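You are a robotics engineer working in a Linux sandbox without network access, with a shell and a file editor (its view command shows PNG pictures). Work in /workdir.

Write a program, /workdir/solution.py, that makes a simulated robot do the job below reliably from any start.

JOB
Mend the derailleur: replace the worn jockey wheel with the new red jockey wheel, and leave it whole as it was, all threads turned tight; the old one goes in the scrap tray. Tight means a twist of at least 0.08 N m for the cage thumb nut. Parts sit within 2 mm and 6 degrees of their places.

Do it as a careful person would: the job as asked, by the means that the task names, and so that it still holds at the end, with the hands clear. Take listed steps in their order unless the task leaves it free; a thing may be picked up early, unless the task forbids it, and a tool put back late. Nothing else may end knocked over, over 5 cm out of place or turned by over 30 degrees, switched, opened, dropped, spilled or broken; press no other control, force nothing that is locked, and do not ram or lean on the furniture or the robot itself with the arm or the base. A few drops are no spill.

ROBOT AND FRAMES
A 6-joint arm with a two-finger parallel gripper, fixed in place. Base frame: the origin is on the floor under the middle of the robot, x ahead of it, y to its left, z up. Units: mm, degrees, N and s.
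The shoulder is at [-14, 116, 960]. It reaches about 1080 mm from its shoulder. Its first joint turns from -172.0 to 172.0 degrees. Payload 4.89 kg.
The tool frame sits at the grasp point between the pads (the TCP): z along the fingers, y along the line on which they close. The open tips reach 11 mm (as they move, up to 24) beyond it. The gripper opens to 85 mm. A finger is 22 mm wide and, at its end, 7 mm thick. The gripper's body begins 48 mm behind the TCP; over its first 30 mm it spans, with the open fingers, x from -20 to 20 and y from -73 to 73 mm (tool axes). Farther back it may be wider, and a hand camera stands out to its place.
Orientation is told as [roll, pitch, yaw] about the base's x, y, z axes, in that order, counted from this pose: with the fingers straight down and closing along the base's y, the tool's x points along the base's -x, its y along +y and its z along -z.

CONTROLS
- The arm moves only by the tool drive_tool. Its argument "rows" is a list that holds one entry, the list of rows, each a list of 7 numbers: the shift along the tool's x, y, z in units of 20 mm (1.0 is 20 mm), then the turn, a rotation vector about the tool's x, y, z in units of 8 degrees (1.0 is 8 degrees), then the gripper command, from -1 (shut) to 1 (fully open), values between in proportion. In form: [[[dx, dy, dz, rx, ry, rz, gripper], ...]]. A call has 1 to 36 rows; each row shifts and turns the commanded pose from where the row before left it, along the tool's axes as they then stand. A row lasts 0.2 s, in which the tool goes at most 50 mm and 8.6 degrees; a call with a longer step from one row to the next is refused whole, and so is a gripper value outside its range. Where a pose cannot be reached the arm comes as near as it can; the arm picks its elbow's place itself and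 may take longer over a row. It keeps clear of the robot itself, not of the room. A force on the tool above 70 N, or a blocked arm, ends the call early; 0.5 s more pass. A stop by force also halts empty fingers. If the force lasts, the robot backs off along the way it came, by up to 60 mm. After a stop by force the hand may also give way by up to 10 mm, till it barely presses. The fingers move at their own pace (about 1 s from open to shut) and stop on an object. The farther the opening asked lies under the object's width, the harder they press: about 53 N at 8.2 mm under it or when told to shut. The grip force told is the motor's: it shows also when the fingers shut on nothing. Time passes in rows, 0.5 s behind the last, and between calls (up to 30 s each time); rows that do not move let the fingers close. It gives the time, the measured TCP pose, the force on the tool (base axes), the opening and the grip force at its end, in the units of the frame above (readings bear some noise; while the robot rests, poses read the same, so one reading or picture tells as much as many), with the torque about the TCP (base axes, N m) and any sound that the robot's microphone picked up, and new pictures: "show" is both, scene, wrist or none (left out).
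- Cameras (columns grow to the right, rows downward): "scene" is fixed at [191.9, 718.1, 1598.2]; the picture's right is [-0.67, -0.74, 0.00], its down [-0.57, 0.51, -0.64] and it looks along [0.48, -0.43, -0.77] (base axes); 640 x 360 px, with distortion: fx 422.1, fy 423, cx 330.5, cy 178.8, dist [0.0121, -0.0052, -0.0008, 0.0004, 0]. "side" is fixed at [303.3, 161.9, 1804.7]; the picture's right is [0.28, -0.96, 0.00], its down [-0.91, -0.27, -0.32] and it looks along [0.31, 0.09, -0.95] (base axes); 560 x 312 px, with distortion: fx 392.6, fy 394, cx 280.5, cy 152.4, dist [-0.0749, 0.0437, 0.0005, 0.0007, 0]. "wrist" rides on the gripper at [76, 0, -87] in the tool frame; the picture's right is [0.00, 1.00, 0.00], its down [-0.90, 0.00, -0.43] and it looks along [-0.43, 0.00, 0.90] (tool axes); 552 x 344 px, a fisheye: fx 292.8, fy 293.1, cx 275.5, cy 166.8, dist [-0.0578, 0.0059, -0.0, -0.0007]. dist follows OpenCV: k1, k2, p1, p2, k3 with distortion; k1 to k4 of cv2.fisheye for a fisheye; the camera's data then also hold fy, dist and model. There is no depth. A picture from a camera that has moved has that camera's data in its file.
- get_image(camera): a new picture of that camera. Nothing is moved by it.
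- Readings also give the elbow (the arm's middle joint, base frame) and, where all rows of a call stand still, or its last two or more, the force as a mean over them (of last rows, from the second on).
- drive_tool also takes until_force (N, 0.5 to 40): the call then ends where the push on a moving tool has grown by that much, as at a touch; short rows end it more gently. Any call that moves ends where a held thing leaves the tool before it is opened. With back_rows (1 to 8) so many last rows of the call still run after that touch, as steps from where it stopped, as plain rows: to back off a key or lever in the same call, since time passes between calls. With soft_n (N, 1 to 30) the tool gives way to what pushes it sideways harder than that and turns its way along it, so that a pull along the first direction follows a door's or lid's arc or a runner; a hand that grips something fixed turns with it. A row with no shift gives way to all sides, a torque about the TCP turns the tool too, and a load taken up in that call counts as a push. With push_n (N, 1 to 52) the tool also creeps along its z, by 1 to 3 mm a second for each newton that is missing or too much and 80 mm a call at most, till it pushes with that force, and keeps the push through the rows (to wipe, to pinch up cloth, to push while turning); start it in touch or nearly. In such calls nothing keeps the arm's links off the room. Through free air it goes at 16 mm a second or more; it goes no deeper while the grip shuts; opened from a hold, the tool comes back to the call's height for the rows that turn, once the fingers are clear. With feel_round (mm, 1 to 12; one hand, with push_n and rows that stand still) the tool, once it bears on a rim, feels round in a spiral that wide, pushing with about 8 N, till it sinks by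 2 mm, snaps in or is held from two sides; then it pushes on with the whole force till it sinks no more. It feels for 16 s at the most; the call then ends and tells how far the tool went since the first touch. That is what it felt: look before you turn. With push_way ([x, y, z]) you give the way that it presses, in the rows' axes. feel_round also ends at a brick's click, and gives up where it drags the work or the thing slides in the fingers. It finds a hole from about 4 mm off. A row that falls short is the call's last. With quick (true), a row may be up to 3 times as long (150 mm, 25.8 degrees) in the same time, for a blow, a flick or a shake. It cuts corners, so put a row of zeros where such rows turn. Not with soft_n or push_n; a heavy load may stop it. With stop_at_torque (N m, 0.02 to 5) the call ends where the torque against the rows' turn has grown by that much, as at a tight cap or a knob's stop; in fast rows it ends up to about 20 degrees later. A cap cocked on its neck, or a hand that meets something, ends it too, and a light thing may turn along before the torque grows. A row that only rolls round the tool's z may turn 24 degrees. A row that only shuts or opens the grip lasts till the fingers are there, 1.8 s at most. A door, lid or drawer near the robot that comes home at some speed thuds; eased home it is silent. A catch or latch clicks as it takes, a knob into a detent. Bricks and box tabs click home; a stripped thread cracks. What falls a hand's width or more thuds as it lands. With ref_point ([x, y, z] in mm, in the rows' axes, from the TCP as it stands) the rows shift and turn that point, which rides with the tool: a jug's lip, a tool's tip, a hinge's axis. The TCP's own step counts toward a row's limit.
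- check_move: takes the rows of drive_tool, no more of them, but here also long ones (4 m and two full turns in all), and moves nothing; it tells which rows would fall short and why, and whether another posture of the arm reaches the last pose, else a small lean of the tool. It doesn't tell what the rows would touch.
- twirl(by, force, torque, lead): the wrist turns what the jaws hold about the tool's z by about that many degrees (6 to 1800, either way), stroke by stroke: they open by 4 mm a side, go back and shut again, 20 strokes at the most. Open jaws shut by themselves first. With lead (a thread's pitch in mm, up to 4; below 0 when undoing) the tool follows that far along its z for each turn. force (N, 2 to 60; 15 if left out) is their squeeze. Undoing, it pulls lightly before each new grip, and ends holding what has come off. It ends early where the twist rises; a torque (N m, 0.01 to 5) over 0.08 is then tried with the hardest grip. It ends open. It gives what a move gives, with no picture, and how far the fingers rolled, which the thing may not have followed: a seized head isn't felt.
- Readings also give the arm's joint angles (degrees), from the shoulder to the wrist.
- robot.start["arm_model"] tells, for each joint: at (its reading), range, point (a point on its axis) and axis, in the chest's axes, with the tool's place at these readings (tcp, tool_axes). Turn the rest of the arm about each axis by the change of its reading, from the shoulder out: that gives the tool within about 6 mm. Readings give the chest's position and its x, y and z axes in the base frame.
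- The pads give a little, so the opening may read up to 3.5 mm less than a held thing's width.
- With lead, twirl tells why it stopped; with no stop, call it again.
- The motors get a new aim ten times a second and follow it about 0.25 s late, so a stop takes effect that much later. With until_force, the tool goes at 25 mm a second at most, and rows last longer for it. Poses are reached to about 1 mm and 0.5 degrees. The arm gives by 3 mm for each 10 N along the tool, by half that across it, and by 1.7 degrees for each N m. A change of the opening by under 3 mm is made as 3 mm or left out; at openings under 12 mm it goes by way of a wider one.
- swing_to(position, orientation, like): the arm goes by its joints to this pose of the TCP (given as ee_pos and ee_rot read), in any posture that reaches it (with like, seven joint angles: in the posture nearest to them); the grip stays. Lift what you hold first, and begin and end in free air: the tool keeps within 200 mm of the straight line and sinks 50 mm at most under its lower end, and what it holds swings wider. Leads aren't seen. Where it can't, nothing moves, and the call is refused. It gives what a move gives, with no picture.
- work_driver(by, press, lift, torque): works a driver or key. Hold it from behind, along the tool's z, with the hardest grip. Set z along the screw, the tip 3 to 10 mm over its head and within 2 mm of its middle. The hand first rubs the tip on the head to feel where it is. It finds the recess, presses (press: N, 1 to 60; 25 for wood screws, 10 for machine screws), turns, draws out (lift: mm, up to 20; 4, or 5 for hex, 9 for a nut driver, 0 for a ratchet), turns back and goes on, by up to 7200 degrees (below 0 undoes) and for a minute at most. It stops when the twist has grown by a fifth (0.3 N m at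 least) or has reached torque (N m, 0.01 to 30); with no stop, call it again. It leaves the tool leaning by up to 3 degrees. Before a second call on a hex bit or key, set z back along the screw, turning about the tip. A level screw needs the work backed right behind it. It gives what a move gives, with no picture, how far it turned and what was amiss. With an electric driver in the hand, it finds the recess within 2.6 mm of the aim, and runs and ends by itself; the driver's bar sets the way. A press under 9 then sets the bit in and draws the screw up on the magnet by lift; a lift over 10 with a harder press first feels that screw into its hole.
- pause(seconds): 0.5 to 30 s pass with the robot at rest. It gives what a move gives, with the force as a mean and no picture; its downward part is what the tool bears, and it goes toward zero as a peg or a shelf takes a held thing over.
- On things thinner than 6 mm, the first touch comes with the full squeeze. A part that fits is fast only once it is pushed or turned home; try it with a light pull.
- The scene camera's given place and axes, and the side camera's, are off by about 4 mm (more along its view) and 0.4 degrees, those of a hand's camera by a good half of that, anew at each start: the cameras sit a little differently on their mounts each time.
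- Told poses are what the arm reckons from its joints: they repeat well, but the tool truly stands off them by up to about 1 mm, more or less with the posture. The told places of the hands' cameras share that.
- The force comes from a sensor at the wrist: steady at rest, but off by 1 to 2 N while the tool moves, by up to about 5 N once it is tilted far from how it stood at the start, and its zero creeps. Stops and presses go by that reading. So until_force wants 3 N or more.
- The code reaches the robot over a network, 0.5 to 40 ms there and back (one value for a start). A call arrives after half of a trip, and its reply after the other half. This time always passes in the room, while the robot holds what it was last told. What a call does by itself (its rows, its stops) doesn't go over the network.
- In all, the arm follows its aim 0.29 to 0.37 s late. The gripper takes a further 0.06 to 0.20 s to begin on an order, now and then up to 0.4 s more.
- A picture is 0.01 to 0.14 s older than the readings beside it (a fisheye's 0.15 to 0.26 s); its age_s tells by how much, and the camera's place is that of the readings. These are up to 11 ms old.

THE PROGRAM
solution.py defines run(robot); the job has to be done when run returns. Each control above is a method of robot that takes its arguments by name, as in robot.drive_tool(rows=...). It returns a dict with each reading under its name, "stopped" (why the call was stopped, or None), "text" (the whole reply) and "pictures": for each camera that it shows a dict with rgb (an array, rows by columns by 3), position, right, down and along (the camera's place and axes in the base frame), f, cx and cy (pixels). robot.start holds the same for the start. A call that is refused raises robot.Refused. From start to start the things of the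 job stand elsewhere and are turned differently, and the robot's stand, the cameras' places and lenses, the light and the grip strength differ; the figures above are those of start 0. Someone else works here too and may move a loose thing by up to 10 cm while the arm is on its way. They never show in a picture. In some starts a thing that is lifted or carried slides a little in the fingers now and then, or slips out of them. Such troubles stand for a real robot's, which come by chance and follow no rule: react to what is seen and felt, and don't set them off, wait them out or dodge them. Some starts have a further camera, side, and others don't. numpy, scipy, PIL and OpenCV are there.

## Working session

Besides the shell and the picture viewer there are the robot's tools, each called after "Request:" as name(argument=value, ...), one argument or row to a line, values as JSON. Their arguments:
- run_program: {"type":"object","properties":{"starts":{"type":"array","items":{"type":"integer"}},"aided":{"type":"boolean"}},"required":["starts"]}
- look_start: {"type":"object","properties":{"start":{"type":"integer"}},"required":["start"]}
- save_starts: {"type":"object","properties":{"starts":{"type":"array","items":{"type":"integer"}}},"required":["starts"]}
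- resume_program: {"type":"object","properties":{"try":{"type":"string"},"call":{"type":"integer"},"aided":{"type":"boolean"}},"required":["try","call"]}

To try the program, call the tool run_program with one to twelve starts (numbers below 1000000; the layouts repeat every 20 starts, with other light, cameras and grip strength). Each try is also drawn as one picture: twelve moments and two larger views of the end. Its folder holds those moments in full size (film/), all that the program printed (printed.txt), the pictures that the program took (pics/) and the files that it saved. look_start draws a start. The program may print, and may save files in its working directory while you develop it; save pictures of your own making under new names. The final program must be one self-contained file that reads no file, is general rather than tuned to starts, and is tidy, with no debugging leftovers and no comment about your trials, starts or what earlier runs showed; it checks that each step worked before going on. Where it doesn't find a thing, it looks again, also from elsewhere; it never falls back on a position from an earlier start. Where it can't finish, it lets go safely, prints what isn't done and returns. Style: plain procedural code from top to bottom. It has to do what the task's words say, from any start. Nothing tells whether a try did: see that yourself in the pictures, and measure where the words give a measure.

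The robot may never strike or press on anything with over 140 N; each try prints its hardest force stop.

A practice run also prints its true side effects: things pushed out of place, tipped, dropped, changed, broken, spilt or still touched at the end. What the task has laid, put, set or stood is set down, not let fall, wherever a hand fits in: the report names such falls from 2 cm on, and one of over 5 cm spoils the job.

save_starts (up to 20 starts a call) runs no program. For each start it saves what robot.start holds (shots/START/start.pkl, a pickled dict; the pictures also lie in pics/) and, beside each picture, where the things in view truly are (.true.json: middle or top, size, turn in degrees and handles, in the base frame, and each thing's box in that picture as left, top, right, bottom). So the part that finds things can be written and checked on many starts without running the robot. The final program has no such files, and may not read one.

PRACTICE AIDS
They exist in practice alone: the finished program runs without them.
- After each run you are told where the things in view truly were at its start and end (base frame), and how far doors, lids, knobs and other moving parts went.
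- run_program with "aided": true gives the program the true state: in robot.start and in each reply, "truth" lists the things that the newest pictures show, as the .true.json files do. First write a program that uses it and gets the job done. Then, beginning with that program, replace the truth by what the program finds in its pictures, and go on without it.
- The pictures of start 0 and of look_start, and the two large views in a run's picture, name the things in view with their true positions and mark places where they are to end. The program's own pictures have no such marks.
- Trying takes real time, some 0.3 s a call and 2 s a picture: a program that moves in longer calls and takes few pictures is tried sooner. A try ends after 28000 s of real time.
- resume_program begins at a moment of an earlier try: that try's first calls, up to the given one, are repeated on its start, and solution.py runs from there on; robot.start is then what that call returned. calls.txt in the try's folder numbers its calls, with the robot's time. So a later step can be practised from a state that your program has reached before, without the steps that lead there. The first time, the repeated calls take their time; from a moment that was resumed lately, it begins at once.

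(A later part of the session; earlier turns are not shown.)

```bash
cd /workdir && cat p2_vision.py
```

```text
# ---------------------------------------------------------------- pictures

def greenish(img, least):
    r, g, b = cv2.split(cv2.GaussianBlur(img, (0, 0), 1.0) + 5)
    return (g * g > least ** 2 * r * b) & (g > r) & (g > b)


def prepare(raw, on_wrist):
    """A picture with its colours balanced on the green board."""
    img = np.asarray(raw["rgb"], np.float32)
    green = greenish(img, 1.15)
    if green.mean() > 0.03:
        camera["gain"] = BOARD_COLOUR / np.median(img[green], axis=0)
    return dict(raw, img=(img * camera["gain"]).astype(np.float32), on_wrist=on_wrist,
                axes=np.array([raw["right"], raw["down"], raw["along"]], float),
                position=np.array(raw["position"], float))


def project(pic, points):
    """The pixels of points in the base frame; the wrist camera's mount is corrected."""
    local = (points - pic["position"]) @ pic["axes"].T
    if pic["on_wrist"]:
        local = (local - camera["mount"][:3]) @ turned(camera["mount"][3:])
    x, y, z = np.moveaxis(local, -1, 0)
    k = pic.get("dist", np.zeros(5))
    if pic.get("model") == "fisheye":
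        radius = np.hypot(x, y) + 1e-9
        angle = np.arctan2(radius, z)
        scale = angle * np.polyval([k[3], k[2], k[1], k[0], 1], angle ** 2) / radius
    else:
        z = np.maximum(z, 1.0)
        scale = np.polyval([k[1], k[0], 1], np.minimum((x * x + y * y) / (z * z), 1.0)) / z
    return np.stack([pic["cx"] + pic["f"] * x * scale, pic["cy"] + pic.get("fy", pic["f"]) * y * scale], -1)


def pixels_of(pic, pose, points):
    return project(pic, pose.centre + points @ pose.turn.T)


def sample(img, pixels):
    pixels = pixels.astype(np.float32)
    return cv2.remap(img.astype(np.float32), pixels[..., 0], pixels[..., 1], cv2.INTER_LINEAR)


def level_grid(centre, half, step=1.0):
    """The points of a level square round centre: rows go along x, columns along y."""
    ticks = np.arange(-round(half / step), round(half / step) + 1) * step
    x, y = np.meshgrid(ticks, ticks, indexing="ij")
    return centre + np.stack([x, y, 0 * x], -1)


def coloured(pic, kind):
    """Where the picture has the colour of a kind of thing."""
    hue, saturation, _ = cv2.split(cv2.cvtColor(pic["img"], cv2.COLOR_RGB2HSV))
    return (((hue - kind.hues[0]) % 360 <= kind.hues[1] - kind.hues[0])
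            & (saturation >= kind.saturations[0]) & (saturation <= kind.saturations[1]))


def tinted(pic, kind):
    """The picture in the tint that sets a kind of thing off, or in all colours for a dull thing."""
    if kind.tint is None:
        return 10 * np.sqrt(pic["img"])
    return np.maximum(kind.tint(*cv2.split(pic["img"])), 0)


def find_board(pic):
    """The board's rough pose, its y along its length; its known width gives its distance."""
    grid = level_grid(at_height(pic["position"] + 600 * pic["axes"][2], pic["position"][2] - 500), 800, 2)
    green = sample(greenish(pic["img"], 1.2), project(pic, grid)) > 0.5
    green = cv2.morphologyEx(green.astype(np.uint8), cv2.MORPH_OPEN, np.ones((3, 3), np.uint8))
    contours, _ = cv2.findContours(green, cv2.RETR_EXTERNAL, cv2.CHAIN_APPROX_SIMPLE)
    if not contours:
        return None
    corners = cv2.boxPoints(cv2.minAreaRect(max(contours, key=cv2.contourArea)))
    corners = grid[0, 0] + 2 * np.c_[corners[:, ::-1], np.zeros(4)]
    short, long = sorted(np.diff(corners[:3], axis=0), key=np.linalg.norm)
    if not 1.6 * np.linalg.norm(short) < np.linalg.norm(long) < 2.35 * np.linalg.norm(short):
        return None
    centre = pic["position"] + (corners.mean(0) - pic["position"]) * BOARD_SIZE[0] / np.linalg.norm(short)
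    return Pose(centre, yawed(nearest_yaw(np.degrees(np.arctan2(short[1], short[0])), 180, 0)))


# ---------------------------------------------------------------- searching for an outline

def edge_field(pic, kind, grid):
    """On a level grid: the edges' doubled directions (two layers) and the thing's colour."""
    pixels = project(pic, grid)
    flat = np.atleast_3d(cv2.GaussianBlur(sample(tinted(pic, kind), pixels), (0, 0), 1.2))
    slope = np.gradient(flat, axis=0) + 1j * np.gradient(flat, axis=1)
    edge = (slope ** 2).sum(-1) / ((np.abs(slope) ** 2).sum(-1) + 16)
    return np.dstack([edge.real, edge.imag, sample(coloured(pic, kind), pixels)]).astype(np.float32)


def stencil(kind, yaw, half, step):
    """Weights that give an edge field a score of 1 where it shows the thing at this yaw."""
    turn = yawed(yaw)[:2, :2]
    points, normals = kind.outline[:, :2] @ turn.T / step, kind.outline[:, 2:4] @ turn.T
    doubled = (normals @ [1, 1j]) ** 2
    weights = np.zeros((2 * half + 1, 2 * half + 1, 3), np.float32)
    for layer, (inset, weight) in enumerate([(0, 0.6 * doubled.real), (0, 0.6 * doubled.imag), (1.5, 0.4)]):
        cells = np.round(points - inset * normals).astype(int) + half
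        np.add.at(weights[..., layer], (cells[:, 0], cells[:, 1]), weight / len(points))
    return weights


def search(kind, pics, around, reach, heights, avoid=()):
    """The level pose within reach that matches the pictures best, away from the places to avoid."""
    size = np.linalg.norm(kind.outline[:, :2], axis=1).max()
    step = max(1.0, size / 22)
    half, cells = int(size / step) + 2, int(reach / step)
    yaws = np.linspace(0, kind.symmetry, int(np.radians(kind.symmetry) * size / step / 2) + 1, endpoint=False)
    stencils = [stencil(kind, yaw, half, step) for yaw in yaws]
    places = level_grid(around, cells * step, step)
    handicap = 0.0003 * apart(places, around) + sum(apart(places, other) < 14 for other in avoid)
    best, best_score = None, -np.inf
    for z in heights:
        grid = level_grid(at_height(around, z + kind.outline[0, 4]), (cells + half) * step, step)
        field = sum(edge_field(pic, kind, grid) for pic in pics) / len(pics)
        for yaw, weights in zip(yaws, stencils):
            score = cv2.matchTemplate(field, weights, cv2.TM_CCORR) - handicap
            cell = np.unravel_index(np.argmax(score), score.shape)
            if score[cell] > best_score:
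                best, best_score = Pose(at_height(places[cell], z), yawed(yaw)), score[cell]
    return best


def colour_share(kind, pics, pose):
    """How much of the thing's rim has its colour."""
    rim = np.c_[kind.outline[:, :2] - 1.5 * kind.outline[:, 2:4], kind.outline[:, 4]]
    return np.mean([sample(coloured(pic, kind), pixels_of(pic, pose, rim)[None]) for pic in pics])


# ---------------------------------------------------------------- fitting an outline

def outline_seen(kind, pose, pic):
    """A thing's outline as a camera sees it: points and outward normals in the thing's own frame."""
    xy, normal, top, bottom = np.split(kind.outline, [2, 4, 5], axis=1)
    eye = (pic["position"] - pose.centre) @ pose.turn
    wall_shows = ((eye[:2] - xy) * normal).sum(1, keepdims=True) > 0
    return np.c_[xy, np.where(wall_shows, bottom, top)], np.c_[normal, 0 * top]


def find_edges(pic, kind, pose, reach):
    """For each outline point, the picture's best edge within reach (pixels) across the outline."""
    points, normals = outline_seen(kind, pose, pic)
    pixels = pixels_of(pic, pose, points)
    along = pixels_of(pic, pose, points + 0.3 * np.cross(UP, normals)) - pixels
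    across = along[:, ::-1] * [1, -1] / (np.linalg.norm(along, axis=1, keepdims=True) + 1e-9)
    across *= np.sign((across * (pixels_of(pic, pose, points + 0.3 * normals) - pixels)).sum(1, keepdims=True))
    offsets = np.arange(-10 * reach - 8, 10 * reach + 9) / 10
    img = cv2.GaussianBlur(tinted(pic, kind), (0, 0), 0.6)
    profile = sample(img, pixels[:, None] + offsets[:, None] * across[:, None])
    fading, offsets = profile[:, :-16] - profile[:, 16:], offsets[8:-8]
    strength = np.linalg.norm(fading, axis=-1) if kind.tint is None else fading
    best = np.argmax(strength * (1 - 0.25 * (offsets / reach) ** 2), axis=1)
    in_picture = np.all((pixels > 4) & (pixels < np.array(img.shape[1::-1]) - 5), axis=1)
    found = in_picture & (strength[np.arange(len(best)), best] > 6) & (np.abs(offsets[best]) < reach - 0.15)
    return points[found], (pixels + offsets[best, None] * across)[found], across[found]


def fit_outlines(kind, pics, poses_of, spread, reaches):
    """Fit the parameters of poses_of, each likely within its spread of zero, to the pictures' edges.

    Gives the parameters and the share of the outlines that lies on an edge.
    """
    def misses(values):
        return np.concatenate([((pixels_of(pic, pose, points) - pixels) * across).sum(1)
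                               for pose, views in zip(poses_of(values), edges)
                               for pic, (points, pixels, across) in zip(pics, views)])

    spread = np.array(spread, float)
    fitted = np.zeros(len(spread))
    for reach in reaches:
        edges = [[find_edges(pic, kind, pose, reach) for pic in pics] for pose in poses_of(fitted)]
        for _ in range(3):
            weight = 1 / np.hypot(1, 4 * misses(fitted) / reach)
            fitted = least_squares(lambda v: np.r_[weight * misses(v), v / spread], fitted, x_scale=spread).x
    return fitted, np.sum(np.abs(misses(fitted)) < 0.9) / (len(kind.outline) * len(pics) * len(edges))


def refine(kind, pics, rough, spread):
    """The fit that lies near a rough pose; spread is along and about the thing's own axes."""
    def poses_of(v):
        return [Pose(rough.centre + rough.turn @ v[:3], rough.turn @ turned(v[3:]))]

    spread = np.array(spread, float)
    if not kind.symmetry:
        spread[5] = 0.01
    fitted, support = fit_outlines(kind, pics, poses_of, spread, (6, 4, 3, 2, 2))
    return Fit(poses_of(fitted)[0], support, kind)


def best_of(fits):
    return max(fits, key=lambda fit: fit.support)


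def fit_level(kind, pics, around, heights, avoid=()):
    """The best level fit round a point. A poor one is tried again from nearer and farther along the line of sight."""
    rough = search(kind, pics, around, 70, heights, avoid)
    sight = rough.centre - np.mean([pic["position"] for pic in pics], axis=0)
    fits, spread = [], [4, 4, 4, 0.01, 0.01, 10]
    for depth in (0, 0.05, -0.05):
        if not fits or best_of(fits).support < 0.7:
            fits += [refine(kind, pics, Pose(rough.centre + depth * sight, rough.turn @ yawed(yaw)), spread)
                     for yaw in (range(0, 360, 45) if kind is LYING_NUT else [0])]
    return best_of(fits)


def fit_leaning(level, pics):
    """A level fit, or a leaning one in its place if that is clearly better."""
    leans = [turned(angle * axis) for angle in (-60, -35, -15, 15, 35, 60) for axis in np.eye(3)[:2]]
    leaning = best_of(refine(level.kind, pics, Pose(level.pose.centre, level.pose.turn @ lean), [4, 4, 4, 8, 8, 10])
                      for lean in leans)
    return leaning if leaning.support > level.support + 0.12 else level
```

```bash
cd /workdir && sed -n 1,330p p3_motion.py
```

```text
# ---------------------------------------------------------------- room for the hand

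def tip_reach(opening):
    """How far the fingertips stand beyond the TCP; they swing on links as they close."""
    return np.sqrt(57.5 ** 2 - (opening / 2 - 5.7) ** 2) - 33


def hand_points(opening):
    """Points that fill the fingers as they close, their links, the gripper's body, the wrist and the camera."""
    tip, inner = -tip_reach(opening), opening / 2
    blocks = [((-HALF_FINGER, HALF_FINGER, 5), (inner - 3, inner + 7, 3), (tip, tip + 36, 7)),
              ((-19, 19, 5), (inner, inner + 12, 2), (tip + 40, 48, 5)),
              ((-13, 13, 3), (inner + 20, inner + 31, 2), (tip + 44, 78, 7)),
              ((-20, 20, 3), (0, 36, 3), (48, 78, 3)),
              ((-42, 42, 5), (0, 42, 3), (80, 260, 7)),
              ((-100, -55, 3), (0, 25, 2), (68, 110, 3))]
    half = np.vstack([np.stack(np.meshgrid(*(np.linspace(*axis) for axis in axes)), -1).reshape(-1, 3)
                      for axes in blocks])
    return np.vstack([half, half * (1, -1, 1)])


def gaps(points, part):
    """How far points lie beside, over and under each box (a row) of all the bodies but the part's."""
    along = (bench["studs"][1] - bench["studs"][0]) / STUD_SPACING
    bodies = [(bench["board"], BENCH_BODY),
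              (Pose(bench["jig"].centre, np.c_[np.cross(along, UP), along, UP]), DERAILLEUR_BODY)]
    bodies += [(thing["pose"], thing["kind"].body) for thing in things.values() if thing is not part]
    rows = []
    for pose, body in bodies:
        for box in np.array(body, float):
            local = (points - pose.centre) @ pose.turn - box[:3]
            beside = np.linalg.norm(np.maximum(np.abs(local[:, :2]) - box[3:5], 0), axis=1) - box[6]
            rows.append((beside, local[:, 2] - box[5], -local[:, 2] - box[5]))
    return np.swapaxes(rows, 0, 1)


def height_over_ground(point, part):
    beside, over, _ = gaps(point[None], part)
    return over[(beside <= 0) & (over > 0)].min(initial=np.inf)


def rim_of(part):
    return part["pose"].centre + part["kind"].outline[:, [0, 1, 5]] @ part["pose"].turn.T


def room_round(points, part):
    """How far each point lies, on the level, from whatever reaches higher than it does."""
    beside, over, under = gaps(points, part)
    return np.where(over < -2, np.where(under > 0, np.maximum(beside, 0), beside), np.inf).min(axis=0)


def shift_from_cover(part):
    """The shortest level shift that gets a part out from under what hangs over it, or None if nothing does."""
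    rim = rim_of(part)
    beside, _, under = gaps(rim, part)
    if not np.any((beside < 3) & (under > 0)):
        return None
    shifts = (distance * yawed(heading)[:, 0] for distance in range(10, 90, 10) for heading in range(0, 360, 30))
    return next((shift for shift in shifts if room_round(rim + shift + 3 * UP, part).min() > 4), None)


def lack_of_room(grasp, part):
    """By how much the hand comes too near to other things, all along its stroke; it may just touch them from above."""
    points = grasp.pose.centre + hand_points(grasp.opening) @ grasp.pose.turn.T
    shifts = np.linspace(0, grasp.stroke, int(np.linalg.norm(grasp.stroke) / 15) + 1)
    beside, over, under = gaps(np.vstack([points + shift for shift in shifts]), part)
    return np.maximum(3 - np.maximum(np.maximum(beside, under), over + 4.5), 0).max(axis=1).sum()


def roomiest(grasps, part):
    """The cheapest grasp, counting the lack of room, the wrist's turn and the ways that proved blocked."""
    def own_cost(grasp):
        turn = grasp.pose.turn
        blocked = sum(abs(turn[:, 1] @ other[:, 1]) > 0.9 and turn[:, 2] @ other[:, 2] > 0.98
                      for other in part["blocked"])
        return grasp.cost + 0.03 * abs(yaw_of(bench["board"].turn.T @ turn) - 2) + 25 * blocked

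    best, best_cost = None, np.inf
    for grasp in sorted(grasps, key=own_cost):
        if own_cost(grasp) < best_cost:
            cost = own_cost(grasp) + 8 * lack_of_room(grasp, part)
            if cost < best_cost:
                best, best_cost = grasp, cost
    return best


def pitched_at(point, turn, pitch, opening):
    """The pose of a hand that is pitched from a turn and has the lowest edge of its fingertips at a point."""
    turn = turn @ turned([0, pitch, 0])
    return Pose(point + turn @ [-np.sign(pitch) * HALF_FINGER, 0, tip_reach(opening)], turn)


def grasps_of(part):
    """The ways to grip a part: square to its sides or teeth, off its centre and with the hand pitched if need be."""
    kind, pose = part["kind"], part["pose"]
    offsets = (0, -5, 5, -8, 8) + ((-STUD_SPACING / 2, STUD_SPACING / 2) if kind is PLATE else ())
    pitches = (0, -15, 15) + ((-30, 30, 45, 60) if kind.height > 10 else ())
    grasps = []
    for yaw, offset, pitch in product(np.arange(0, 359, kind.grip_step), offsets, pitches):
        x, y = (kind.outline[:, :2] @ yawed(yaw)[:2, :2]).T
        width = np.ptp(y[np.abs(x - offset) <= HALF_FINGER])
        turn = pose.turn @ yawed(yaw)
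        tips = pose.centre + turn @ [offset + np.sign(pitch) * 4, 0, kind.grip_height - tip_reach(width)]
        cost = 0.6 * min(abs(offset), 10) + 0.15 * abs(pitch) + (16 if pitch or abs(offset) > 10 else 0)
        cost += 50 * abs(turn[2, 1])
        grasps.append(Grasp(pitched_at(tips, turn, pitch, width), width + FINGER_PLAY, cost))
    return grasps


# ---------------------------------------------------------------- moving the hand

def note(reply, fresh_aim=False):
    """Keep a reply's readings. The arm's aim starts anew from them once a call has bent its way."""
    turn = Rotation.from_euler("xyz", reply["ee_rot"], degrees=True).as_matrix()
    hand.update(reply=reply, pose=Pose(np.array(reply["ee_pos"], float), turn))
    if fresh_aim or reply.get("stopped"):
        hand.update(aim=hand["pose"], readings=0)
    return reply


def check_hold(robot):
    """Raise Trouble if the part that should be in the fingers is not."""
    part = hand["part"]
    if part and hand["reply"]["grasp_force"] < 5:
        let_go(robot)
        note(robot.pause(seconds=2))
        raise Trouble(f"the {part['name']} has slipped out of the fingers")


def drive(robot, steps, **options):
    """Run steps (a shift in mm and a rotation vector, in the tool's axes). Tells whether they were stopped."""
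    grip = np.clip(hand["opening"] / 42.5 - 1, -1, 1)
    rows = [[float(value) for value in (*step[:3] / 20, *step[3:] / 8, grip)] for step in np.array(steps)]
    for first in range(0, len(rows), 36):
        reply = note(robot.drive_tool(rows=[rows[first:first + 36]], **options), fresh_aim="push_n" in options)
        check_hold(robot)
        if reply["stopped"]:
            return True
    return False


def move(robot, position, turn=None, step=30, touch=None):
    """Go straight to a pose. With touch (N), tells whether a touch ended the move."""
    start = hand["aim"]
    turn = start.turn if turn is None else turn
    mid_range = hand["pose"].turn @ yawed(hand["reply"]["joint angles"][-1])
    first, last = rotation_vector(mid_range.T @ start.turn), rotation_vector(mid_range.T @ turn)
    shift = position - start.centre
    count = int(max(np.linalg.norm(shift) / step, np.linalg.norm(last - first) / 8)) + 1
    frames = [mid_range @ turned(vector) @ TOOL_AXES for vector in np.linspace(first, last, count + 1)]
    steps = [np.r_[a.T @ shift / count, rotation_vector(a.T @ b)] for a, b in zip(frames, frames[1:])]
    hand["aim"] = Pose(position, turn)
    if touch:
        return drive(robot, steps, until_force=touch)
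    stopped = drive(robot, steps + [np.zeros(6)])
    miss, twist = hand["pose"].centre - position, rotation_vector(turn.T @ hand["pose"].turn)
    if stopped or np.linalg.norm(miss) > 6 or np.linalg.norm(twist) > 4:
        hand["aim"] = hand["pose"]
        raise Trouble("something is in the arm's way") if stopped else OutOfReach("the arm fell short of its aim")
    # The readings scatter round the aim that the arm keeps, so their mean tells it best.
    hand["readings"] = 1 if np.linalg.norm(miss) > 1.5 else min(hand["readings"] + 1, 6)
    hand["aim"] = Pose(position + miss / hand["readings"], turn @ turned(twist / hand["readings"]))
    return False


def set_opening(robot, opening):
    hand["opening"] = opening
    drive(robot, [np.zeros(6)])


def way_back(pose):
    """The way out from a pose: straight up, or along the fingers of a leaning hand."""
    return UP if tilt_of(pose.turn) < 8 else pose.turn[:, 2]


def drawn_back(pose):
    """The point on the way out from which the hand clears everything."""
    back = way_back(pose)
    return pose.centre + back * (bench["travel"] + 0.6 * tilt_of(pose.turn) - pose.centre[2]) / back[2]


def rise(robot):
    """Draw the hand back, gently at first, till it clears everything."""
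    start, end = hand["aim"].centre, drawn_back(hand["aim"])
    if end[2] - start[2] > 2:
        if move(robot, start + (end - start) * min(26 / np.linalg.norm(end - start), 1), step=4, touch=12):
            raise Trouble("the hand is caught")
        move(robot, end, step=20)


def travel(robot, position, turn, opening=None):
    rise(robot)
    if opening is not None:
        hand["opening"] = opening
    move(robot, position, turn)


def reach_for(robot, pose, slow, beyond=0, opening=None):
    """Come down to a pose or beyond it, the last stretch slowly. Tells of a touch."""
    back = way_back(pose)
    travel(robot, drawn_back(pose), pose.turn, opening)
    if opening is not None:
        set_opening(robot, opening)
    if (hand["aim"].centre - pose.centre) @ back > slow + 1 and move(robot, pose.centre + slow * back, step=5, touch=5):
        return True
    return move(robot, pose.centre - beyond * back, step=1, touch=3)


def feel_height(robot, point, turn, slow=4):
    """The height of the surface near a point, felt with the shut fingers."""
    if not reach_for(robot, pitched_at(point, turn, 0, 0), slow, beyond=slow, opening=0):
        raise Trouble("the fingers felt nothing where a part should be")
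    drive(robot, np.zeros((6, 6)), push_n=4)
    height = hand["pose"].centre[2] - tip_reach(0)
    rise(robot)
    return height


# ---------------------------------------------------------------- finding things

def snap(robot, name="wrist"):
    return prepare(robot.get_image(camera=name)["pictures"][name], name == "wrist")


def view_from(robot, point, above, yaw=0, ahead=30, sides=(-45, 45)):
    """Wrist pictures of a point from beside each other; the hand does not go behind the board."""
    board = bench["board"]
    turn = board.turn @ yawed(yaw)
    pics = []
    for side in sides:
        local = (point + turn @ [ahead, side, 0] - board.centre) @ board.turn
        local[0] = min(local[0], BOARD_SIZE[0] / 2 - 20)
        position = at_height(board.centre + board.turn @ local, bench["travel"] + above)
        with suppress(OutOfReach):
            travel(robot, position, turn, None if hand["part"] else 85)
        pics.append(snap(robot))
    return pics


def resting_heights(kind, step):
    """Heights of a thing's centre, from the table beside the board up to the top of the derailleur."""
    highest = 4 if kind.grip_height is None else 80
    return bench["board"].centre[2] + kind.height / 2 + np.arange(-12, highest, step)


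def nuts():
    return things["first nut"], things["second nut"]


def other_nuts(thing):
    """The places of a nut's look-alikes."""
    return [nut["pose"].centre for nut in nuts() if nut is not thing and thing["name"] == nut["name"]]


def recognise_nut(nut, pics, around):
    """A nut's fit in its likeliest posture: it has to match the pictures and rest on what lies under it."""
    def merit(fit):
        hovering = height_over_ground(fit.pose.centre, nut) - fit.kind.height / 2
        return fit.support - 0.03 * min(abs(hovering), 5)

    fits = []
    for kind in (NUT, UPTURNED_NUT, LYING_NUT):
        if kind is not LYING_NUT or max(map(merit, fits)) < 0.75:
            fits.append(fit_level(kind, pics, around, resting_heights(kind, 6), other_nuts(nut)))
    if best_of(fits).support < 0.55:
        fits = [fit_leaning(fit, pics) for fit in fits]
    return max(fits, key=merit)


def recognise(thing, pics, around):
    """A thing's fit round a point, or None if what is there does not match it."""
    kind = thing["kind"]
    if other_nuts(thing):
        fit = recognise_nut(thing, pics, around)
    else:
        fit = fit_level(kind, pics, around, resting_heights(kind, 6))
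        if fit.support < 0.8 and kind.grip_height:
            fit = fit_leaning(fit, pics)
    mistaken = any(np.linalg.norm(fit.pose.centre - other) < 12 for other in other_nuts(thing))
    return None if mistaken or fit.support < 0.45 or colour_share(fit.kind, pics, fit.pose) < 0.3 else fit


def look_closely(robot, thing, guess, yaw=0, ahead=30):
    """The fit of a thing near a guess, or None."""
    for _ in range(3):
        fit = recognise(thing, view_from(robot, guess, 0, yaw, ahead), guess)
        if fit is None:
            return None
        if apart(fit.pose.centre, guess) < 25:
            return fit if fit.support > 0.55 else None
        guess = fit.pose.centre
    return None


def locate(robot, thing):
    """Find a thing where it was last seen, else from farther off and from other sides."""
    board, last = bench["board"], thing["pose"]
    kind = NUT if other_nuts(thing) else thing["kind"]
    middle, left, right = (board.centre + board.turn @ [-40, y, 0] for y in (0, 220, -220))
    lookouts = [(last.centre, 90, 0, 30, 160), (bench["jig"].centre, 0, 0, -60, 120), (middle, 190, 0, 30, 400),
                (last.centre, 90, 70, 0, 160), (last.centre, 90, -70, 0, 160),
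                (left, 130, 0, 30, 240), (right, 130, 0, 30, 240)]
    fit = look_closely(robot, thing, last.centre)
    for point, above, yaw, ahead, reach in lookouts:
        if fit is None:
            pics = view_from(robot, point, above, yaw, ahead)
            guess = search(kind, pics, point, reach, resting_heights(kind, 12), other_nuts(thing))
            fit = look_closely(robot, thing, guess.centre, yaw, ahead)
    if fit is None:
        raise Trouble(f"the {thing['name']} is not to be seen")
    pose = fit.pose
    if fit.kind.symmetry:
        yaw = yaw_of(pose.turn)
        pose = Pose(pose.centre, pose.turn @ yawed(nearest_yaw(yaw, fit.kind.symmetry, yaw_of(last.turn)) - yaw))
    if apart(pose.centre, last.centre) > 10:
        thing["blocked"] = []
    thing.update(kind=fit.kind, pose=pose)
    return pose


def free_spot(robot, near, kind):
    """The point of the board nearest to near with bare board for a part and the fingers; the plate lies lengthwise."""
    board = bench["board"]
    pic, = view_from(robot, near, 70, sides=[0])
    grid = level_grid(at_height(near, board.centre[2]), 250, 2)
    green = greenish(pic["img"], 1.2)
    bare = np.all([sample(green, project(pic, grid + along * board.turn[:, 1])) > 0.5
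                   for along in ((-30, 0, 30) if kind is PLATE else (0,))], axis=0)
```

```bash
cd /workdir && sed -n 330,520p p3_motion.py
```

```text
                   for along in ((-30, 0, 30) if kind is PLATE else (0,))], axis=0)
    room = 2 * cv2.distanceTransform(bare.astype(np.uint8), cv2.DIST_L2, 5)
    cost = apart(grid, near) + 50 * np.maximum(min(kind.outline[:, 1].max() + 28, 48) - room, 0)
    return grid[np.unravel_index(np.argmin(cost), cost.shape)]


# ---------------------------------------------------------------- holding parts

def held_pose():
    """Where the held part is, from where it sits in the hand."""
    pose, held = hand["pose"], hand["held"]
    return Pose(pose.centre + pose.turn @ held.centre, pose.turn @ held.turn)


def keep_in_hand(part, pose):
    own = hand["pose"]
    hand.update(part=part, held=Pose((pose.centre - own.centre) @ own.turn, own.turn.T @ pose.turn))


def hand_for(centre, yaw):
    """The hand's pose that puts the held part at a centre, level and at a yaw."""
    turn = yawed(yaw) @ hand["held"].turn.T
    return Pose(centre - turn @ hand["held"].centre, turn)


def grip(robot, part, width):
    """Shut the fingers on a part; they centre it between them."""
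    set_opening(robot, width - 7)
    if hand["reply"]["grasp_force"] < 5 or not -4 < hand["reply"]["finger_gap"] - width < 5:
        set_opening(robot, width + FINGER_PLAY)
        raise Trouble(f"the fingers did not close on the {part['name']}")
    keep_in_hand(part, part["pose"])
    hand["held"].centre[1] = 0
    hand["width"] = width
    part["blocked"] = []


def let_go(robot):
    hand["part"]["pose"] = held_pose()
    hand["part"] = None
    set_opening(robot, hand["width"] + FINGER_PLAY)


def take(robot, part, grasp):
    """Reach for a part, grip it and lift it clear."""
    width = grasp.opening - FINGER_PLAY
    part["blocked"].append(grasp.pose.turn)
    if reach_for(robot, grasp.pose, slow=part["kind"].height / 2 + 8, beyond=1.2, opening=grasp.opening):
        if hand["pose"].centre[2] - grasp.pose.centre[2] > 2.5:
            raise Trouble(f"something is in the fingers' way to the {part['name']}")
        move(robot, hand["aim"].centre + (tip_reach(width) - tip_reach(grasp.opening)) * way_back(grasp.pose), step=1)
    grip(robot, part, width)
    shift = shift_from_cover(part)
    if shift is not None:
        move(robot, hand["aim"].centre + shift + 3 * UP, step=3, touch=9)
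    rise(robot)


def shoves_of(part):
    """The ways to shove a flat part to a place with more room, with the shut fingers set down behind it."""
    rim, shoves = rim_of(part), []
    headings = yaw_of(part["pose"].turn) + np.arange(0, 360, 90 if part["kind"] is PLATE else 15)
    for heading, stroke in product(headings, (50, 110)):
        way = yawed(heading)[:, 0]
        room = [room_round(rim + distance * way, part) for distance in np.linspace(0, stroke - 8, 5)[1:]]
        if np.min(room) < -3:
            continue
        for yaw, pitch in product(range(0, 360, 90), (0, -30, 30, 45, 60)):
            start = pitched_at(rim[np.argmin(rim @ way)] - 15 * way, yawed(heading + yaw), pitch, 0)
            cost = 0.05 * stroke + 0.3 * abs(pitch) - np.minimum(room[-1], 35).mean()
            shoves.append(Grasp(start, 0, cost, stroke * way))
    return shoves


def shove_clear(robot, part):
    """Shove a flat part if there is a way to. Tells whether there was."""
    shove = roomiest(shoves_of(part), part)
    if shove is None or lack_of_room(shove, part) > 2:
        return False
    part["blocked"].append(shove.pose.turn)
    reach_for(robot, shove.pose, slow=10, beyond=14, opening=0)
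    move(robot, hand["aim"].centre + shove.stroke, step=3, touch=9)
    rise(robot)
    return True


def pick(robot, part):
    """Find a part and lift it. A fallen flat one that leans or lacks room is first shoved clear."""
    for shoves in range(4):
        pose = locate(robot, part)
        grasp = roomiest(grasps_of(part), part)
        fallen = pose.centre[2] < bench["board"].centre[2] + 30 and not other_nuts(part)
        awkward = tilt_of(pose.turn) > 25 or lack_of_room(grasp, part) > 2 or len(part["blocked"]) > 1
        if not (fallen and awkward and shoves < 3 and shove_clear(robot, part)):
            break
    take(robot, part, grasp)


def see_held(robot):
    """Measure where the part sits in the fingers, since it may have slid."""
    part, expected = hand["part"], held_pose()
    kind, pics, axes = part["kind"], [snap(robot)], hand["pose"].turn
    fit = refine(kind, pics, expected, [3, 3, 0.3, 0.1, 0.1, 5])
    shifted = np.linalg.norm(fit.pose.centre - expected.centre) > 1.5
    if shifted or fit.support < 0.75:
        starts = [Pose(expected.centre + axes @ [x, 0, -z], turned(pitch * axes[:, 1]) @ expected.turn)
                  for x, z in ((0, 0), (0, 3), (0, 6), (-4, 0), (4, 0)) for pitch in (0, -12, 12)]
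        slid = best_of(refine(kind, pics, start, [3, 3, 3, 3, 8, 8]) for start in starts)
        if slid.support > fit.support + (0 if shifted else 0.08):
            fit = slid
    if fit.support > 0.55:
        keep_in_hand(part, fit.pose)
    if fit.support <= 0.55 or tilt_of(hand["held"].turn) > 6:
        raise Trouble(f"the {part['name']} sits askew in the fingers")


def lower(robot, pose, slow, beyond):
    """Bring the held part down till it touches. Gives the height that it stops short of the hand's pose."""
    if not reach_for(robot, pose, slow, beyond):
        raise Trouble(f"nothing is there to bear the {hand['part']['name']}")
    return hand["pose"].centre[2] - pose.centre[2]


def set_down(robot, surface, yaw, slow=10):
    """Set the held part down on a point of a surface: at a yaw, or its opposite, unless the part is round."""
    part = hand["part"]
    centre = surface + part["kind"].height / 2 * UP
    step = 180 if part["kind"].symmetry >= 180 else 5
    place = roomiest([Grasp(hand_for(centre, yaw + more), hand["width"] + FINGER_PLAY, 0)
                      for more in range(0, 360, step)], part)
    if lower(robot, place.pose, slow, beyond=10) > slow:
        raise Trouble(f"something lies where the {part['name']} was to go")
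    let_go(robot)
    rise(robot)


def thread_on(robot, target, slack):
    """Lower the held part over the studs to within slack of its target, feeling for the holes; let it go."""
    def hand_pose():
        yaw = yaw_of(target.turn)
        if part["kind"] is not PLATE:
            yaw = nearest_yaw(yaw, part["kind"].symmetry or 1, yaw_of(bench["jig"].turn @ hand["held"].turn))
        return hand_for(target.centre, yaw)

    def height_left():
        return held_pose().centre[2] - target.centre[2]

    part = hand["part"]
    on_tips = bench["jig"].centre[2] + STUD_TIP + part["kind"].height / 2 - target.centre[2]
    travel(robot, drawn_back(hand_pose()), hand_pose().turn)
    see_held(robot)
    lower(robot, hand_pose(), slow=on_tips + 4, beyond=5)
    for feeling in ({}, {"feel_round": 3}):
        if on_tips - 3 < height_left() < on_tips + 4:
            drive(robot, np.zeros((8, 6)), push_n=5, **feeling)
    if not -4 < height_left() < on_tips - 3 or apart(held_pose().centre, target.centre) > 4:
        raise Trouble(f"the {part['name']} does not go onto the stud")
    for radius in (0.8, 1.3):
        if height_left() > slack:
            circle = np.vstack([(0, 0), arc(radius, np.arange(0, 361, 30)), (0, 0)])
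            drive(robot, np.c_[np.diff(circle, axis=0), np.zeros((len(circle) - 1, 4))], push_n=4)
    let_go(robot)


def tip_nut(robot, nut):
    """Grip a fallen nut with the hand pitched one way and set it down with the hand pitched the other way.

    That takes an upturned nut onto its side, and a lying one onto its collar.
    """
    pose = nut["pose"]
    if nut["kind"] is LYING_NUT:
        headings, pitches, point = [pose.turn], (48, -35), pose.centre + 2.5 * pose.turn[:, 0]
    else:
        headings, pitches, point = [bench["board"].turn @ yawed(yaw) for yaw in (90, -90)], (-25, 50), pose.centre
    arm = tip_reach(NUT_WIDTH) - 2
    turns = [heading @ turned([0, pitches[0], 0]) for heading in headings]
    grasp = roomiest([Grasp(Pose(point + arm * turn[:, 2], turn), NUT_WIDTH + FINGER_PLAY, 0) for turn in turns], nut)
    take(robot, nut, grasp)
    after = grasp.pose.turn @ turned([0, pitches[1] - pitches[0], 0])
    lower(robot, Pose(point + arm * after[:, 2], after), slow=14, beyond=10)
    let_go(robot)
    nut["pose"] = pose
    rise(robot)
```

```bash
cd /workdir && cat p4_job.py; cat build.sh; cat t23.py t24.py; cat p9_dev.py
```

```text
# ---------------------------------------------------------------- the steps of the job

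def new_thing(name, kind, pose):
    return {"name": name, "kind": kind, "pose": pose, "blocked": []}


def find_bench(robot):
    """Find the board from afar, then look down on it."""
    board = None
    for name in list(robot.start["pictures"]):
        board = board or find_board(snap(robot, name))
    for yaw in (0, 45, -45):
        if board is None:
            move(robot, at_height(hand["aim"].centre, robot.start["ee_pos"][2] + 120), yawed(yaw))
            board = find_board(snap(robot))
    if board is None:
        raise Trouble("the board is not to be seen")
    hand["opening"] = 85
    height = max(board.centre[2] + 310, hand["aim"].centre[2])
    move(robot, at_height(board.centre - board.turn @ [25, 0, 0], height), board.turn)
    board = find_board(snap(robot)) or board
    bench.update(board=board, travel=board.centre[2] - BOARD_TOP + TRAVEL + 15)


def find_nut_pair(pics):
    """The rough pose of the middle between the two nuts, its y along their line."""
    board, found = bench["board"], []
    for _ in range(2):
        rough = search(NUT, pics, board.centre, 140, board.centre[2] - BOARD_TOP + np.arange(-24, 25, 6), found)
        found.append(refine(NUT, pics, rough, [4, 4, 8, 0.01, 0.01, 0.01]).pose.centre)
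    line = found[1] - found[0]
    if abs(np.linalg.norm(line) - STUD_SPACING) > 8:
        raise Trouble("the two thumb nuts are not to be seen")
    yaw = nearest_yaw(np.degrees(np.arctan2(-line[0], line[1])), 180, yaw_of(board.turn))
    return Pose(np.mean(found, axis=0), yawed(yaw))


def studs_of(jig):
    return jig.centre + np.outer([-1, 1], jig.turn[:, 1]) * STUD_SPACING / 2


def plate_seat(jig):
    return Pose(jig.centre + PLATE_SEAT * UP, jig.turn @ yawed(90))


def fit_studs(pics, rough):
    """Fit the pair of nuts and the wrist camera's mount together; the nuts' height is taken as given."""
    def jig_of(v):
        return Pose(rough.centre + [v[0], v[1], 0], rough.turn @ yawed(v[2]))

    def poses_of(v):
        camera["mount"] = v[3:]
        return [Pose(stud, rough.turn) for stud in studs_of(jig_of(v))]

    fitted, support = fit_outlines(NUT, pics, poses_of, [10, 10, 5, 3, 3, 4, 0.3, 0.3, 0.3], (16, 12, 8, 5, 3, 2, 2))
    camera["mount"] = fitted[3:] if support > 0.6 else np.zeros(6)
    if support <= 0.6:
        raise Trouble("the thumb nuts do not show clearly")
    return jig_of(fitted)


def measure_derailleur(robot):
    """Find the studs by their nuts, learn the camera's mount on them, and feel the heights to restore."""
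    def worn_share(stud):
        return max(colour_share(WORN_WHEEL, pics, Pose(stud + WHEEL_SEAT * UP, yawed(yaw))) for yaw in range(0, 33, 4))

    find_bench(robot)
    board = bench["board"]
    overview = view_from(robot, board.centre, 150, ahead=-10, sides=(-60, 60))
    jig, pics = find_nut_pair(overview), list(overview)
    for yaw, ahead in ((-90, 0), (0, 20), (90, 0)):
        travel(robot, at_height(jig.centre + jig.turn @ [ahead, 0, 0], bench["travel"]), jig.turn @ yawed(yaw))
        pics.append(snap(robot))
    jig = fit_studs(pics, jig)
    top = feel_height(robot, studs_of(jig)[1] + NUT.height / 2 * UP, jig.turn, slow=12)
    jig = fit_studs(pics, Pose(at_height(jig.centre, top - NUT.height / 2), jig.turn))
    studs = np.array(sorted(studs_of(jig), key=worn_share, reverse=True))
    board = Pose(at_height(board.centre, jig.centre[2] + BOARD_TOP), board.turn)
    bench.update(jig=jig, studs=studs, board=board, travel=jig.centre[2] + TRAVEL)
    things.update({"first nut": new_thing("thumb nut", NUT, Pose(studs[0], jig.turn)),
                   "second nut": new_thing("thumb nut", NUT, Pose(studs[1], jig.turn)),
                   "plate": new_thing("cage plate", PLATE, plate_seat(jig)),
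                   "worn": new_thing("worn wheel", WORN_WHEEL, Pose(studs[0] + WHEEL_SEAT * UP, jig.turn)),
                   "base": new_thing("jig", JIG_BASE, jig)})
    for key, name, kind in (("new", "new wheel", NEW_WHEEL), ("tray", "scrap tray", TRAY), ("rests", "rest", RESTS)):
        things[key] = new_thing(name, kind, search(kind, overview, board.centre, 340, resting_heights(kind, 6)[2:5]))
    rests = locate(robot, things["rests"])
    things["rests"]["pose"] = Pose(at_height(rests.centre, board.centre[2] + RESTS.height / 2), rests.turn)
    if apart(locate(robot, things["base"]).centre, jig.centre) > 2:
        raise Trouble("the jig has been shifted")


def follow_jig(robot):
    """See whether the jig has been shifted; its studs and the parts on them go along with it."""
    base, before = things["base"], things["base"]["pose"]
    now = locate(robot, base)
    now = Pose(at_height(now.centre, before.centre[2]), now.turn)
    studs = np.array([carried(Pose(stud, before.turn), before, now).centre for stud in bench["studs"]])
    base["pose"] = before
    if apart(studs, bench["studs"]).max() > 0.6:
        for thing in things.values():
            if apart(thing["pose"].centre, before.centre) < STUD_SPACING:
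                thing["pose"] = carried(thing["pose"], before, now)
        bench.update(jig=carried(bench["jig"], before, now), studs=studs)


def parking_spot(robot, near, kind):
    """A bare spot of the board on the robot's side of the jig."""
    return free_spot(robot, near - bench["jig"].turn @ [115, 0, 0], kind)


def park(robot, spot):
    """Set the held part down on the board; a long one lies along the board."""
    set_down(robot, spot, yaw_of(bench["board"].turn) + 90, slow=20)


def free_hand(robot):
    """Set a held part down on the bare board, and draw the hand back."""
    if hand["part"]:
        park(robot, parking_spot(robot, bench["jig"].centre, hand["part"]["kind"]))
    if "travel" in bench:
        rise(robot)


def fetch(robot, part):
    """Lift a part in a plain grip. One that could only be gripped aslant or by its end is set down and taken anew."""
    for _ in range(3):
        pick(robot, part)
        if tilt_of(hand["held"].turn) < 5 and abs(hand["held"].centre[0]) < 10:
            return
        free_hand(robot)
    raise Trouble(f"there is no plain grip on the {part['name']}")


def twirl_nut(robot, stud, lift, **options):
    """Centre the open fingers on a nut that is lift above its seat, and twirl it. Gives the reply's text."""
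    for _ in range(3):
        move(robot, stud + (lift + NUT.grip_height) * UP, bench["jig"].turn, step=2)
        if apart(hand["pose"].centre, stud) < 1:
            break
    reply = note(robot.twirl(**options), fresh_aim=True)
    hand["opening"] = NUT_WIDTH + FINGER_PLAY
    if reply["finger_gap"] < NUT_WIDTH - 4:
        raise Trouble("the thumb nut is not on its stud")
    return reply["text"]


def undo_nut(robot, nut, stud):
    """Twirl a nut off its stud and lift it."""
    lift = np.clip(nut["pose"].centre[2] - stud[2], 0, THREAD_START)
    pose = Pose(stud + (lift + NUT.grip_height) * UP, bench["jig"].turn)
    if reach_for(robot, pose, slow=12, opening=NUT_WIDTH + FINGER_PLAY):
        raise Trouble("something is in the fingers' way to the thumb nut")
    for force in (30, 30, 30, 40, 60, 60, 60):
        if "come off" in twirl_nut(robot, stud, lift, by=-1800, force=force, lead=-THREAD_PITCH):
            nut["pose"] = Pose(hand["pose"].centre - NUT.grip_height * UP, hand["pose"].turn)
            grip(robot, nut, NUT_WIDTH)
            rise(robot)
            return
        lift = min(lift + 2.2 * THREAD_PITCH, THREAD_START)
    raise Trouble("a thumb nut does not come off")


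def stud_under(pose):
    """The stud that a nut at this pose sits on, or None."""
    return next((stud for stud in bench["studs"] if np.linalg.norm(pose.centre - stud - 3 * UP) < 5), None)


def park_nut(robot, index):
    """Take a nut off its stud, or from wherever it has got to, and set it down on the board."""
    nut = nuts()[index]
    follow_jig(robot)
    spot = parking_spot(robot, bench["studs"][index], NUT)
    stud = stud_under(locate(robot, nut))
    if stud is None:
        pick(robot, nut)
    else:
        undo_nut(robot, nut, stud)
    park(robot, spot)


def take_off_plate(robot):
    rests = things["rests"]["pose"]
    fetch(robot, things["plate"])
    set_down(robot, rests.centre + RESTS.height / 2 * UP, yaw_of(rests.turn))


def scrap_worn_wheel(robot):
    """Lay the worn wheel in the scrap tray, unless it lies there."""
    def in_tray():
        pose = locate(robot, tray)
        return np.all(np.abs((locate(robot, worn).centre - pose.centre) @ pose.turn) < [28, 38, 10])

    worn, tray = things["worn"], things["tray"]
    if in_tray():
        return
    bench.setdefault("wheel turn", bench["jig"].turn.T @ worn["pose"].turn)
    fetch(robot, worn)
    set_down(robot, at_height(locate(robot, tray).centre, bench["board"].centre[2] + TRAY_FLOOR), 0)
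    if not in_tray():
        raise Trouble("the worn wheel is not in the tray")


def fit_new_wheel(robot):
    follow_jig(robot)
    wheel = things["new"]
    seat = Pose(bench["studs"][0] + WHEEL_SEAT * UP, bench["jig"].turn @ bench["wheel turn"])
    fetch(robot, wheel)
    thread_on(robot, seat, slack=1.5)
    if np.linalg.norm(locate(robot, wheel).centre - seat.centre) > 2.5:
        raise Trouble("the new wheel is not on its seat")


def fit_plate(robot):
    follow_jig(robot)
    seat = plate_seat(bench["jig"])
    fetch(robot, things["plate"])
    thread_on(robot, seat, slack=0.5)
    top = seat.centre + PLATE.height / 2 * UP
    for end in (-18, 18):
        if abs(feel_height(robot, top + seat.turn @ [end, 0, 0], seat.turn) - top[2]) > 1.0:
            raise Trouble("the cage plate is not on its seat")


def stand_nut_up(robot, index):
    """See that a nut stands on its collar, and not on a stud."""
    nut = nuts()[index]
    if stud_under(locate(robot, nut)) is None and nut["kind"] is NUT:
        return
    park_nut(robot, index)
    for _ in range(4):
        locate(robot, nut)
        if nut["kind"] is NUT:
            return
        tip_nut(robot, nut)
    raise Trouble("a thumb nut does not stand up")


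def fit_nut(robot, index):
    follow_jig(robot)
    nut, jig, stud = nuts()[index], bench["jig"], bench["studs"][index]
    stand_nut_up(robot, index)
    fetch(robot, nut)
    if nut["kind"] is not NUT:
        raise Trouble("a thumb nut has fallen over")
    thread_on(robot, Pose(stud + THREAD_START * UP, jig.turn), slack=3)
    lift = THREAD_START
    for _ in range(6):
        text = twirl_nut(robot, stud, lift, by=1800, force=20, lead=THREAD_PITCH, torque=NUT_TORQUE)
        if "rose to the torque" in text:
            break
        lift = max(lift - 2.2 * THREAD_PITCH, 0)
    else:
        raise Trouble("a thumb nut does not come tight")
    top = stud + NUT.height / 2 * UP
    if abs(feel_height(robot, top, jig.turn) - top[2]) > 1.0:
        raise Trouble("a thumb nut is tight short of its seat")
    nut["pose"] = Pose(stud, jig.turn)


def clear_away(robot):
    move(robot, at_height(hand["aim"].centre, max(hand["aim"].centre[2], bench.get("travel", 0) + 100)))


def attempt(robot, step, *arguments):
    """Do a step, and start it afresh after trouble. Tells whether it worked."""
    for _ in range(ATTEMPTS):
        try:
            free_hand(robot)
            step(robot, *arguments)
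            return True
        except (Trouble, robot.Refused) as trouble:
            print(f"Trouble: {trouble}.")
    return False


def run(robot):
    hand.update(part=None, opening=85)
    note(robot.start, fresh_aim=True)
    steps = [("find the derailleur", measure_derailleur),
             ("take off the first thumb nut", park_nut, 0),
             ("take off the second thumb nut", park_nut, 1),
             ("take off the cage plate", take_off_plate),
             ("put the worn wheel in the scrap tray", scrap_worn_wheel),
             ("fit the new wheel", fit_new_wheel),
             ("fit the cage plate", fit_plate),
             ("screw the first thumb nut tight", fit_nut, 0),
             ("screw the second thumb nut tight", fit_nut, 1),
             ("see that the worn wheel lies in the tray", scrap_worn_wheel)]
    while steps and attempt(robot, *steps[0][1:]):
        steps.pop(0)
    attempt(robot, clear_away)
    print("Not done: " + "; ".join(step[0] for step in steps) + "." if steps else "The derailleur is mended.")
#!/bin/sh
cd /workdir; cat p1_head.py p2_vision.py p3_motion.py p4_job.py "$@" > solution.py; python3 -c "import solution" ; rm -f log.txt; wc -l solution.py
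# all close nut looks in logs: pairs of pics followed by recog nut
import re,sys,glob,pickle,numpy as np
out=[]
for run in sys.argv[1:]:
    pics=[]; seen=False
    for l in open(f'runs/{run}/log.txt'):
        m=re.search(r' pic (\d+)',l)
        if m: pics.append(int(m[1])); seen=False
        if l.startswith('    recog nut') and not seen:
            seen=True; out.append((run,pics[-2],pics[-1]))
pickle.dump(out,open('nutlooks.pkl','wb')); print(len(out))
import re,sys,pickle,time
from multiprocessing import Pool
exec(open('tv.py').read()); exec(open('p3_motion.py').read()); exec(open('p4_job.py').read())
cv2.setNumThreads(1)
def setup(run):
    l=[l for l in open(f'runs/{run}/log.txt') if 'STUDS' in l][1]
    v=[float(x) for x in re.findall(r'-?\d+\.\d+',l)]; C=np.array(v[:3]); T=yawed(v[5])
    P=lambda d,y=0:Pose(C+np.array(d,float),T@yawed(y))
    bench.update({'board':P((-15,0,-72)),'jig':P((0,0,0)),'studs':C+np.outer([-37,37],T[:,1]),'travel':C[2]+45})
    for k,(a,b,c) in {'first nut':('thumb nut',NUT,P((-115,-37,-65))),'second nut':('thumb nut',NUT,P((-115,37,-65))),'plate':('cage plate',PLATE,P((0,0,-8.5),90)),
        'base':('jig',JIG_BASE,P((0,0,-65.5))),'tray':('scrap tray',TRAY,P((5,-225,-58)))}.items(): things[k]=new_thing(a,b,c)
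def one(look):
    run,a,b=look; setup(run)
    pics=[SN(run,a),SN(run,b)]; camera['mount']=pics[0]['mount']
    mid=(pics[0]['ee'][0]+pics[1]['ee'][0])/2; around=mid-pics[0]['ee'][1]@[30,0,0]
    ts=sorted([t for t in pics[0]['truth']+pics[1]['truth'] if 'nut' in t['name']],key=lambda t:apart(np.array(t['centre']),around))
    if not ts or apart(np.array(ts[0]['centre']),around)>25: return None
    c=np.array(ts[0]['centre']); others=[t for t in ts if apart(np.array(t['centre']),c)>10]
    things['second nut']['pose']=Pose(np.array(others[0]['centre']) if others else np.zeros(3),np.eye(3))
    t=time.time(); fit=recognise_nut(things['first nut'],pics,around); t=time.time()-t
    want={0:NUT,1:LYING_NUT,2:UPTURNED_NUT}[round(ts[0]['tilt']/90)]
    return look,fit.kind is want,ts[0]['tilt'],(fit.pose.centre-c).round(1),round(tilt_of(fit.pose.turn)),round(fit.support,2),t,c
if __name__=='__main__':
    R=[r for r in Pool(2).map(one,pickle.load(open('nutlooks.pkl','rb'))) if r]
    bad=[r for r in R if not r[1] or np.linalg.norm(r[3][:2])>2 or abs(r[3][2])>2.5 or r[4]>3 or r[5]<0.68]
    for r in bad: print(*r[:6],r[7])
    print(len(R),'bad',len(bad),'time',np.mean([r[6] for r in R]).round(2))


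# ---- dev only: logging
import pickle as _pk, time as _tm
_L=open('log.txt','w'); _S={'n':0,'truth':[],'calls':0}
def _log(*a): print(*a,file=_L,flush=True)
def _f(x,n=1): return '('+' '.join(f'{v:.{n}f}' for v in np.ravel(x))+')'
def _p(p): return _f(p.centre)+_f(Rotation.from_matrix(p.turn).as_euler('xyz',degrees=True)) if isinstance(p,Pose) else str(p)
_NAMES={id(NUT):'nut',id(LYING_NUT):'thumb',id(UPTURNED_NUT):'cage t',id(PLATE):'plate',id(WORN_WHEEL):'worn',id(NEW_WHEEL):'red j',id(TRAY):'tray',id(RESTS):'rests',id(JIG_BASE):'jig'}
def _true(kind,c):
    ts=[t for t in _S['truth'] or [] if _NAMES[id(kind)] in t['name'] and 'centre' in t]
    if not ts: return ''
    t=min(ts,key=lambda t:np.linalg.norm(np.array(t['centre'])-c)); return f"TRUE {_f(t['centre'],0)} y{t['yaw']} t{t['tilt']}"
_STD=('clock','ee_pos','ee_rot','wrist_force','ft_torque','finger_gap','grasp_force','joint angles','elbow','chest position','chest axes','mean force',"joints allow a turn about the tool's z of")
class _Proxy:
    def __init__(s,r): s._r=r; s.start=r.start; s.Refused=r.Refused
    def __getattr__(s,name):
        def call(**k):
            cut=name=='drive_tool' and _S.get('cut') and _S['cut'](k)
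            r=getattr(s._r,name)(**k); _S['calls']+=1
            if cut: r=dict(r,stopped='test drop',grasp_force=0)
            if name=='get_image':
                _S['truth']=r.get('truth'); _S['n']+=1
                p=dict(r['pictures'][k['camera']]); p.update(truth=r.get('truth'),mount=camera['mount'].copy(),ee=tuple(hand['pose']),gap=hand['reply']['finger_gap'],held=tuple(hand['held']) if hand['part'] else None)
                _pk.dump(p,open(f"snap_{_S['n']:03d}_.pkl",'wb')); _log(f"      #{_S['calls']} pic {_S['n']}")
            else:
                ex=[l[:200] for l in r['text'].split('\n') if l.split(':')[0] not in _STD and not l.startswith('truth')]
                _log(f"      #{_S['calls']}",name[:5],{a:b for a,b in k.items() if a!='rows'} or '','t',r['clock'],_f(r['ee_pos']),_f(r['ee_rot']),'F',_f(r.get('mean force',r['wrist_force'])),'Tz',r['ft_torque'][2],'gap',r['finger_gap'],r['grasp_force'],' | '.join(ex).replace('stopped: the force on the tool changed by as much as was asked','TOUCH'))
            return r
        return call
def _wrap(name,fmt,pre=None):
    f=globals()[name]
    def g(*a,**k):
        if pre: _log(pre(*a,**k))
        try: r=f(*a,**k)
        except Trouble as t:
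            if pre and not hasattr(t,'told'): _log('TROUBLE',t); t.told=1
            raise
        if fmt: _log(fmt(r,*a,**k))
        return r
    g.real=name; globals()[name]=g
_wrap('refine',lambda r,k,pics,*a:f"      refine {_NAMES[id(k)]} {_p(r[0])} sup {r[1]:.2f}")
_wrap('fit_level',lambda r,k,pics,*a:f"    recog {_NAMES[id(k)]} {_p(r[0])} sup {r[1]:.2f} col {colour_share(k,pics,r[0]):.2f}")
_wrap('locate',lambda r,ro,t:f"  LOCATE {t['name']} {_p(r)} {_true(t['kind'],r.centre)}")
_wrap('see_held',lambda r,ro:f"  HELD {hand['part']['name']} {_p(hand['held'])} world {_p(held_pose())} {_true(hand['part']['kind'],held_pose().centre)}")
_wrap('fit_studs',lambda r,*a:f"  STUDS {_p(r)} mount {_f(camera['mount'],2)} {_true(PLATE,r.centre)}")
_wrap('feel_height',lambda r,ro,p,*a,**k:f"  FEEL {r:.2f} diff {r-p[2]:.2f}")
_wrap('lower',lambda r,*a,**k:f"  LOWER left {r:.1f}")
_wrap('let_go',None,lambda *a:f"   LETGO {_p(held_pose())}")
_wrap('follow_jig',lambda r,*a,**k:f"  JIG {_p(bench['jig'])}")
_wrap('take',None,lambda ro,part,g:f"  TAKE {_p(g.pose)} open {g.opening:.0f} cost {g.cost:.1f} lack {lack_of_room(g,part):.1f}")
_wrap('roomiest',lambda g,gs,part:f"  SHOVE {_p(g.pose)} by {_f(g.stroke,0)} cost {g.cost:.1f} lack {lack_of_room(g,part):.1f}" if g and g.stroke.any() else "      -")
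_wrap('shift_from_cover',lambda r,*a:"      -" if r is None else f"  UNCOVER {_f(r)}")
_wrap('free_spot',lambda r,*a,**k:f"  SPOT {_f(r)}")
for _n in ('measure_derailleur','park_nut','tip_nut','take_off_plate','scrap_worn_wheel','fit_new_wheel','fit_plate','fit_nut'):
    _wrap(_n,None,lambda *a,_n=_n:_state(_n))
def _state(n):
    _S['step']=(n,)
    _kinds={id(v):k for k,v in globals().items() if isinstance(v,Kind)}
    _t=lambda d:{k:('P',*v) if isinstance(v,Pose) else ('K',_kinds[id(v)]) if isinstance(v,Kind) else v for k,v in d.items()}
    _pk.dump(dict(camera=camera,bench=_t(bench),things={k:_t(v) for k,v in things.items()}),open(f"state_{_S['calls']}.pkl",'wb'))
    return f"STEP {n} call {_S['calls']} t {hand['reply']['clock']}"
_run=run
import builtins as _b
def print(*a,**k):
    if k or not str(a[0]).startswith('Trouble'): _b.print(*a,**k)
def run(robot): _run(_Proxy(robot)); _log('END',hand['reply']['clock'])
```

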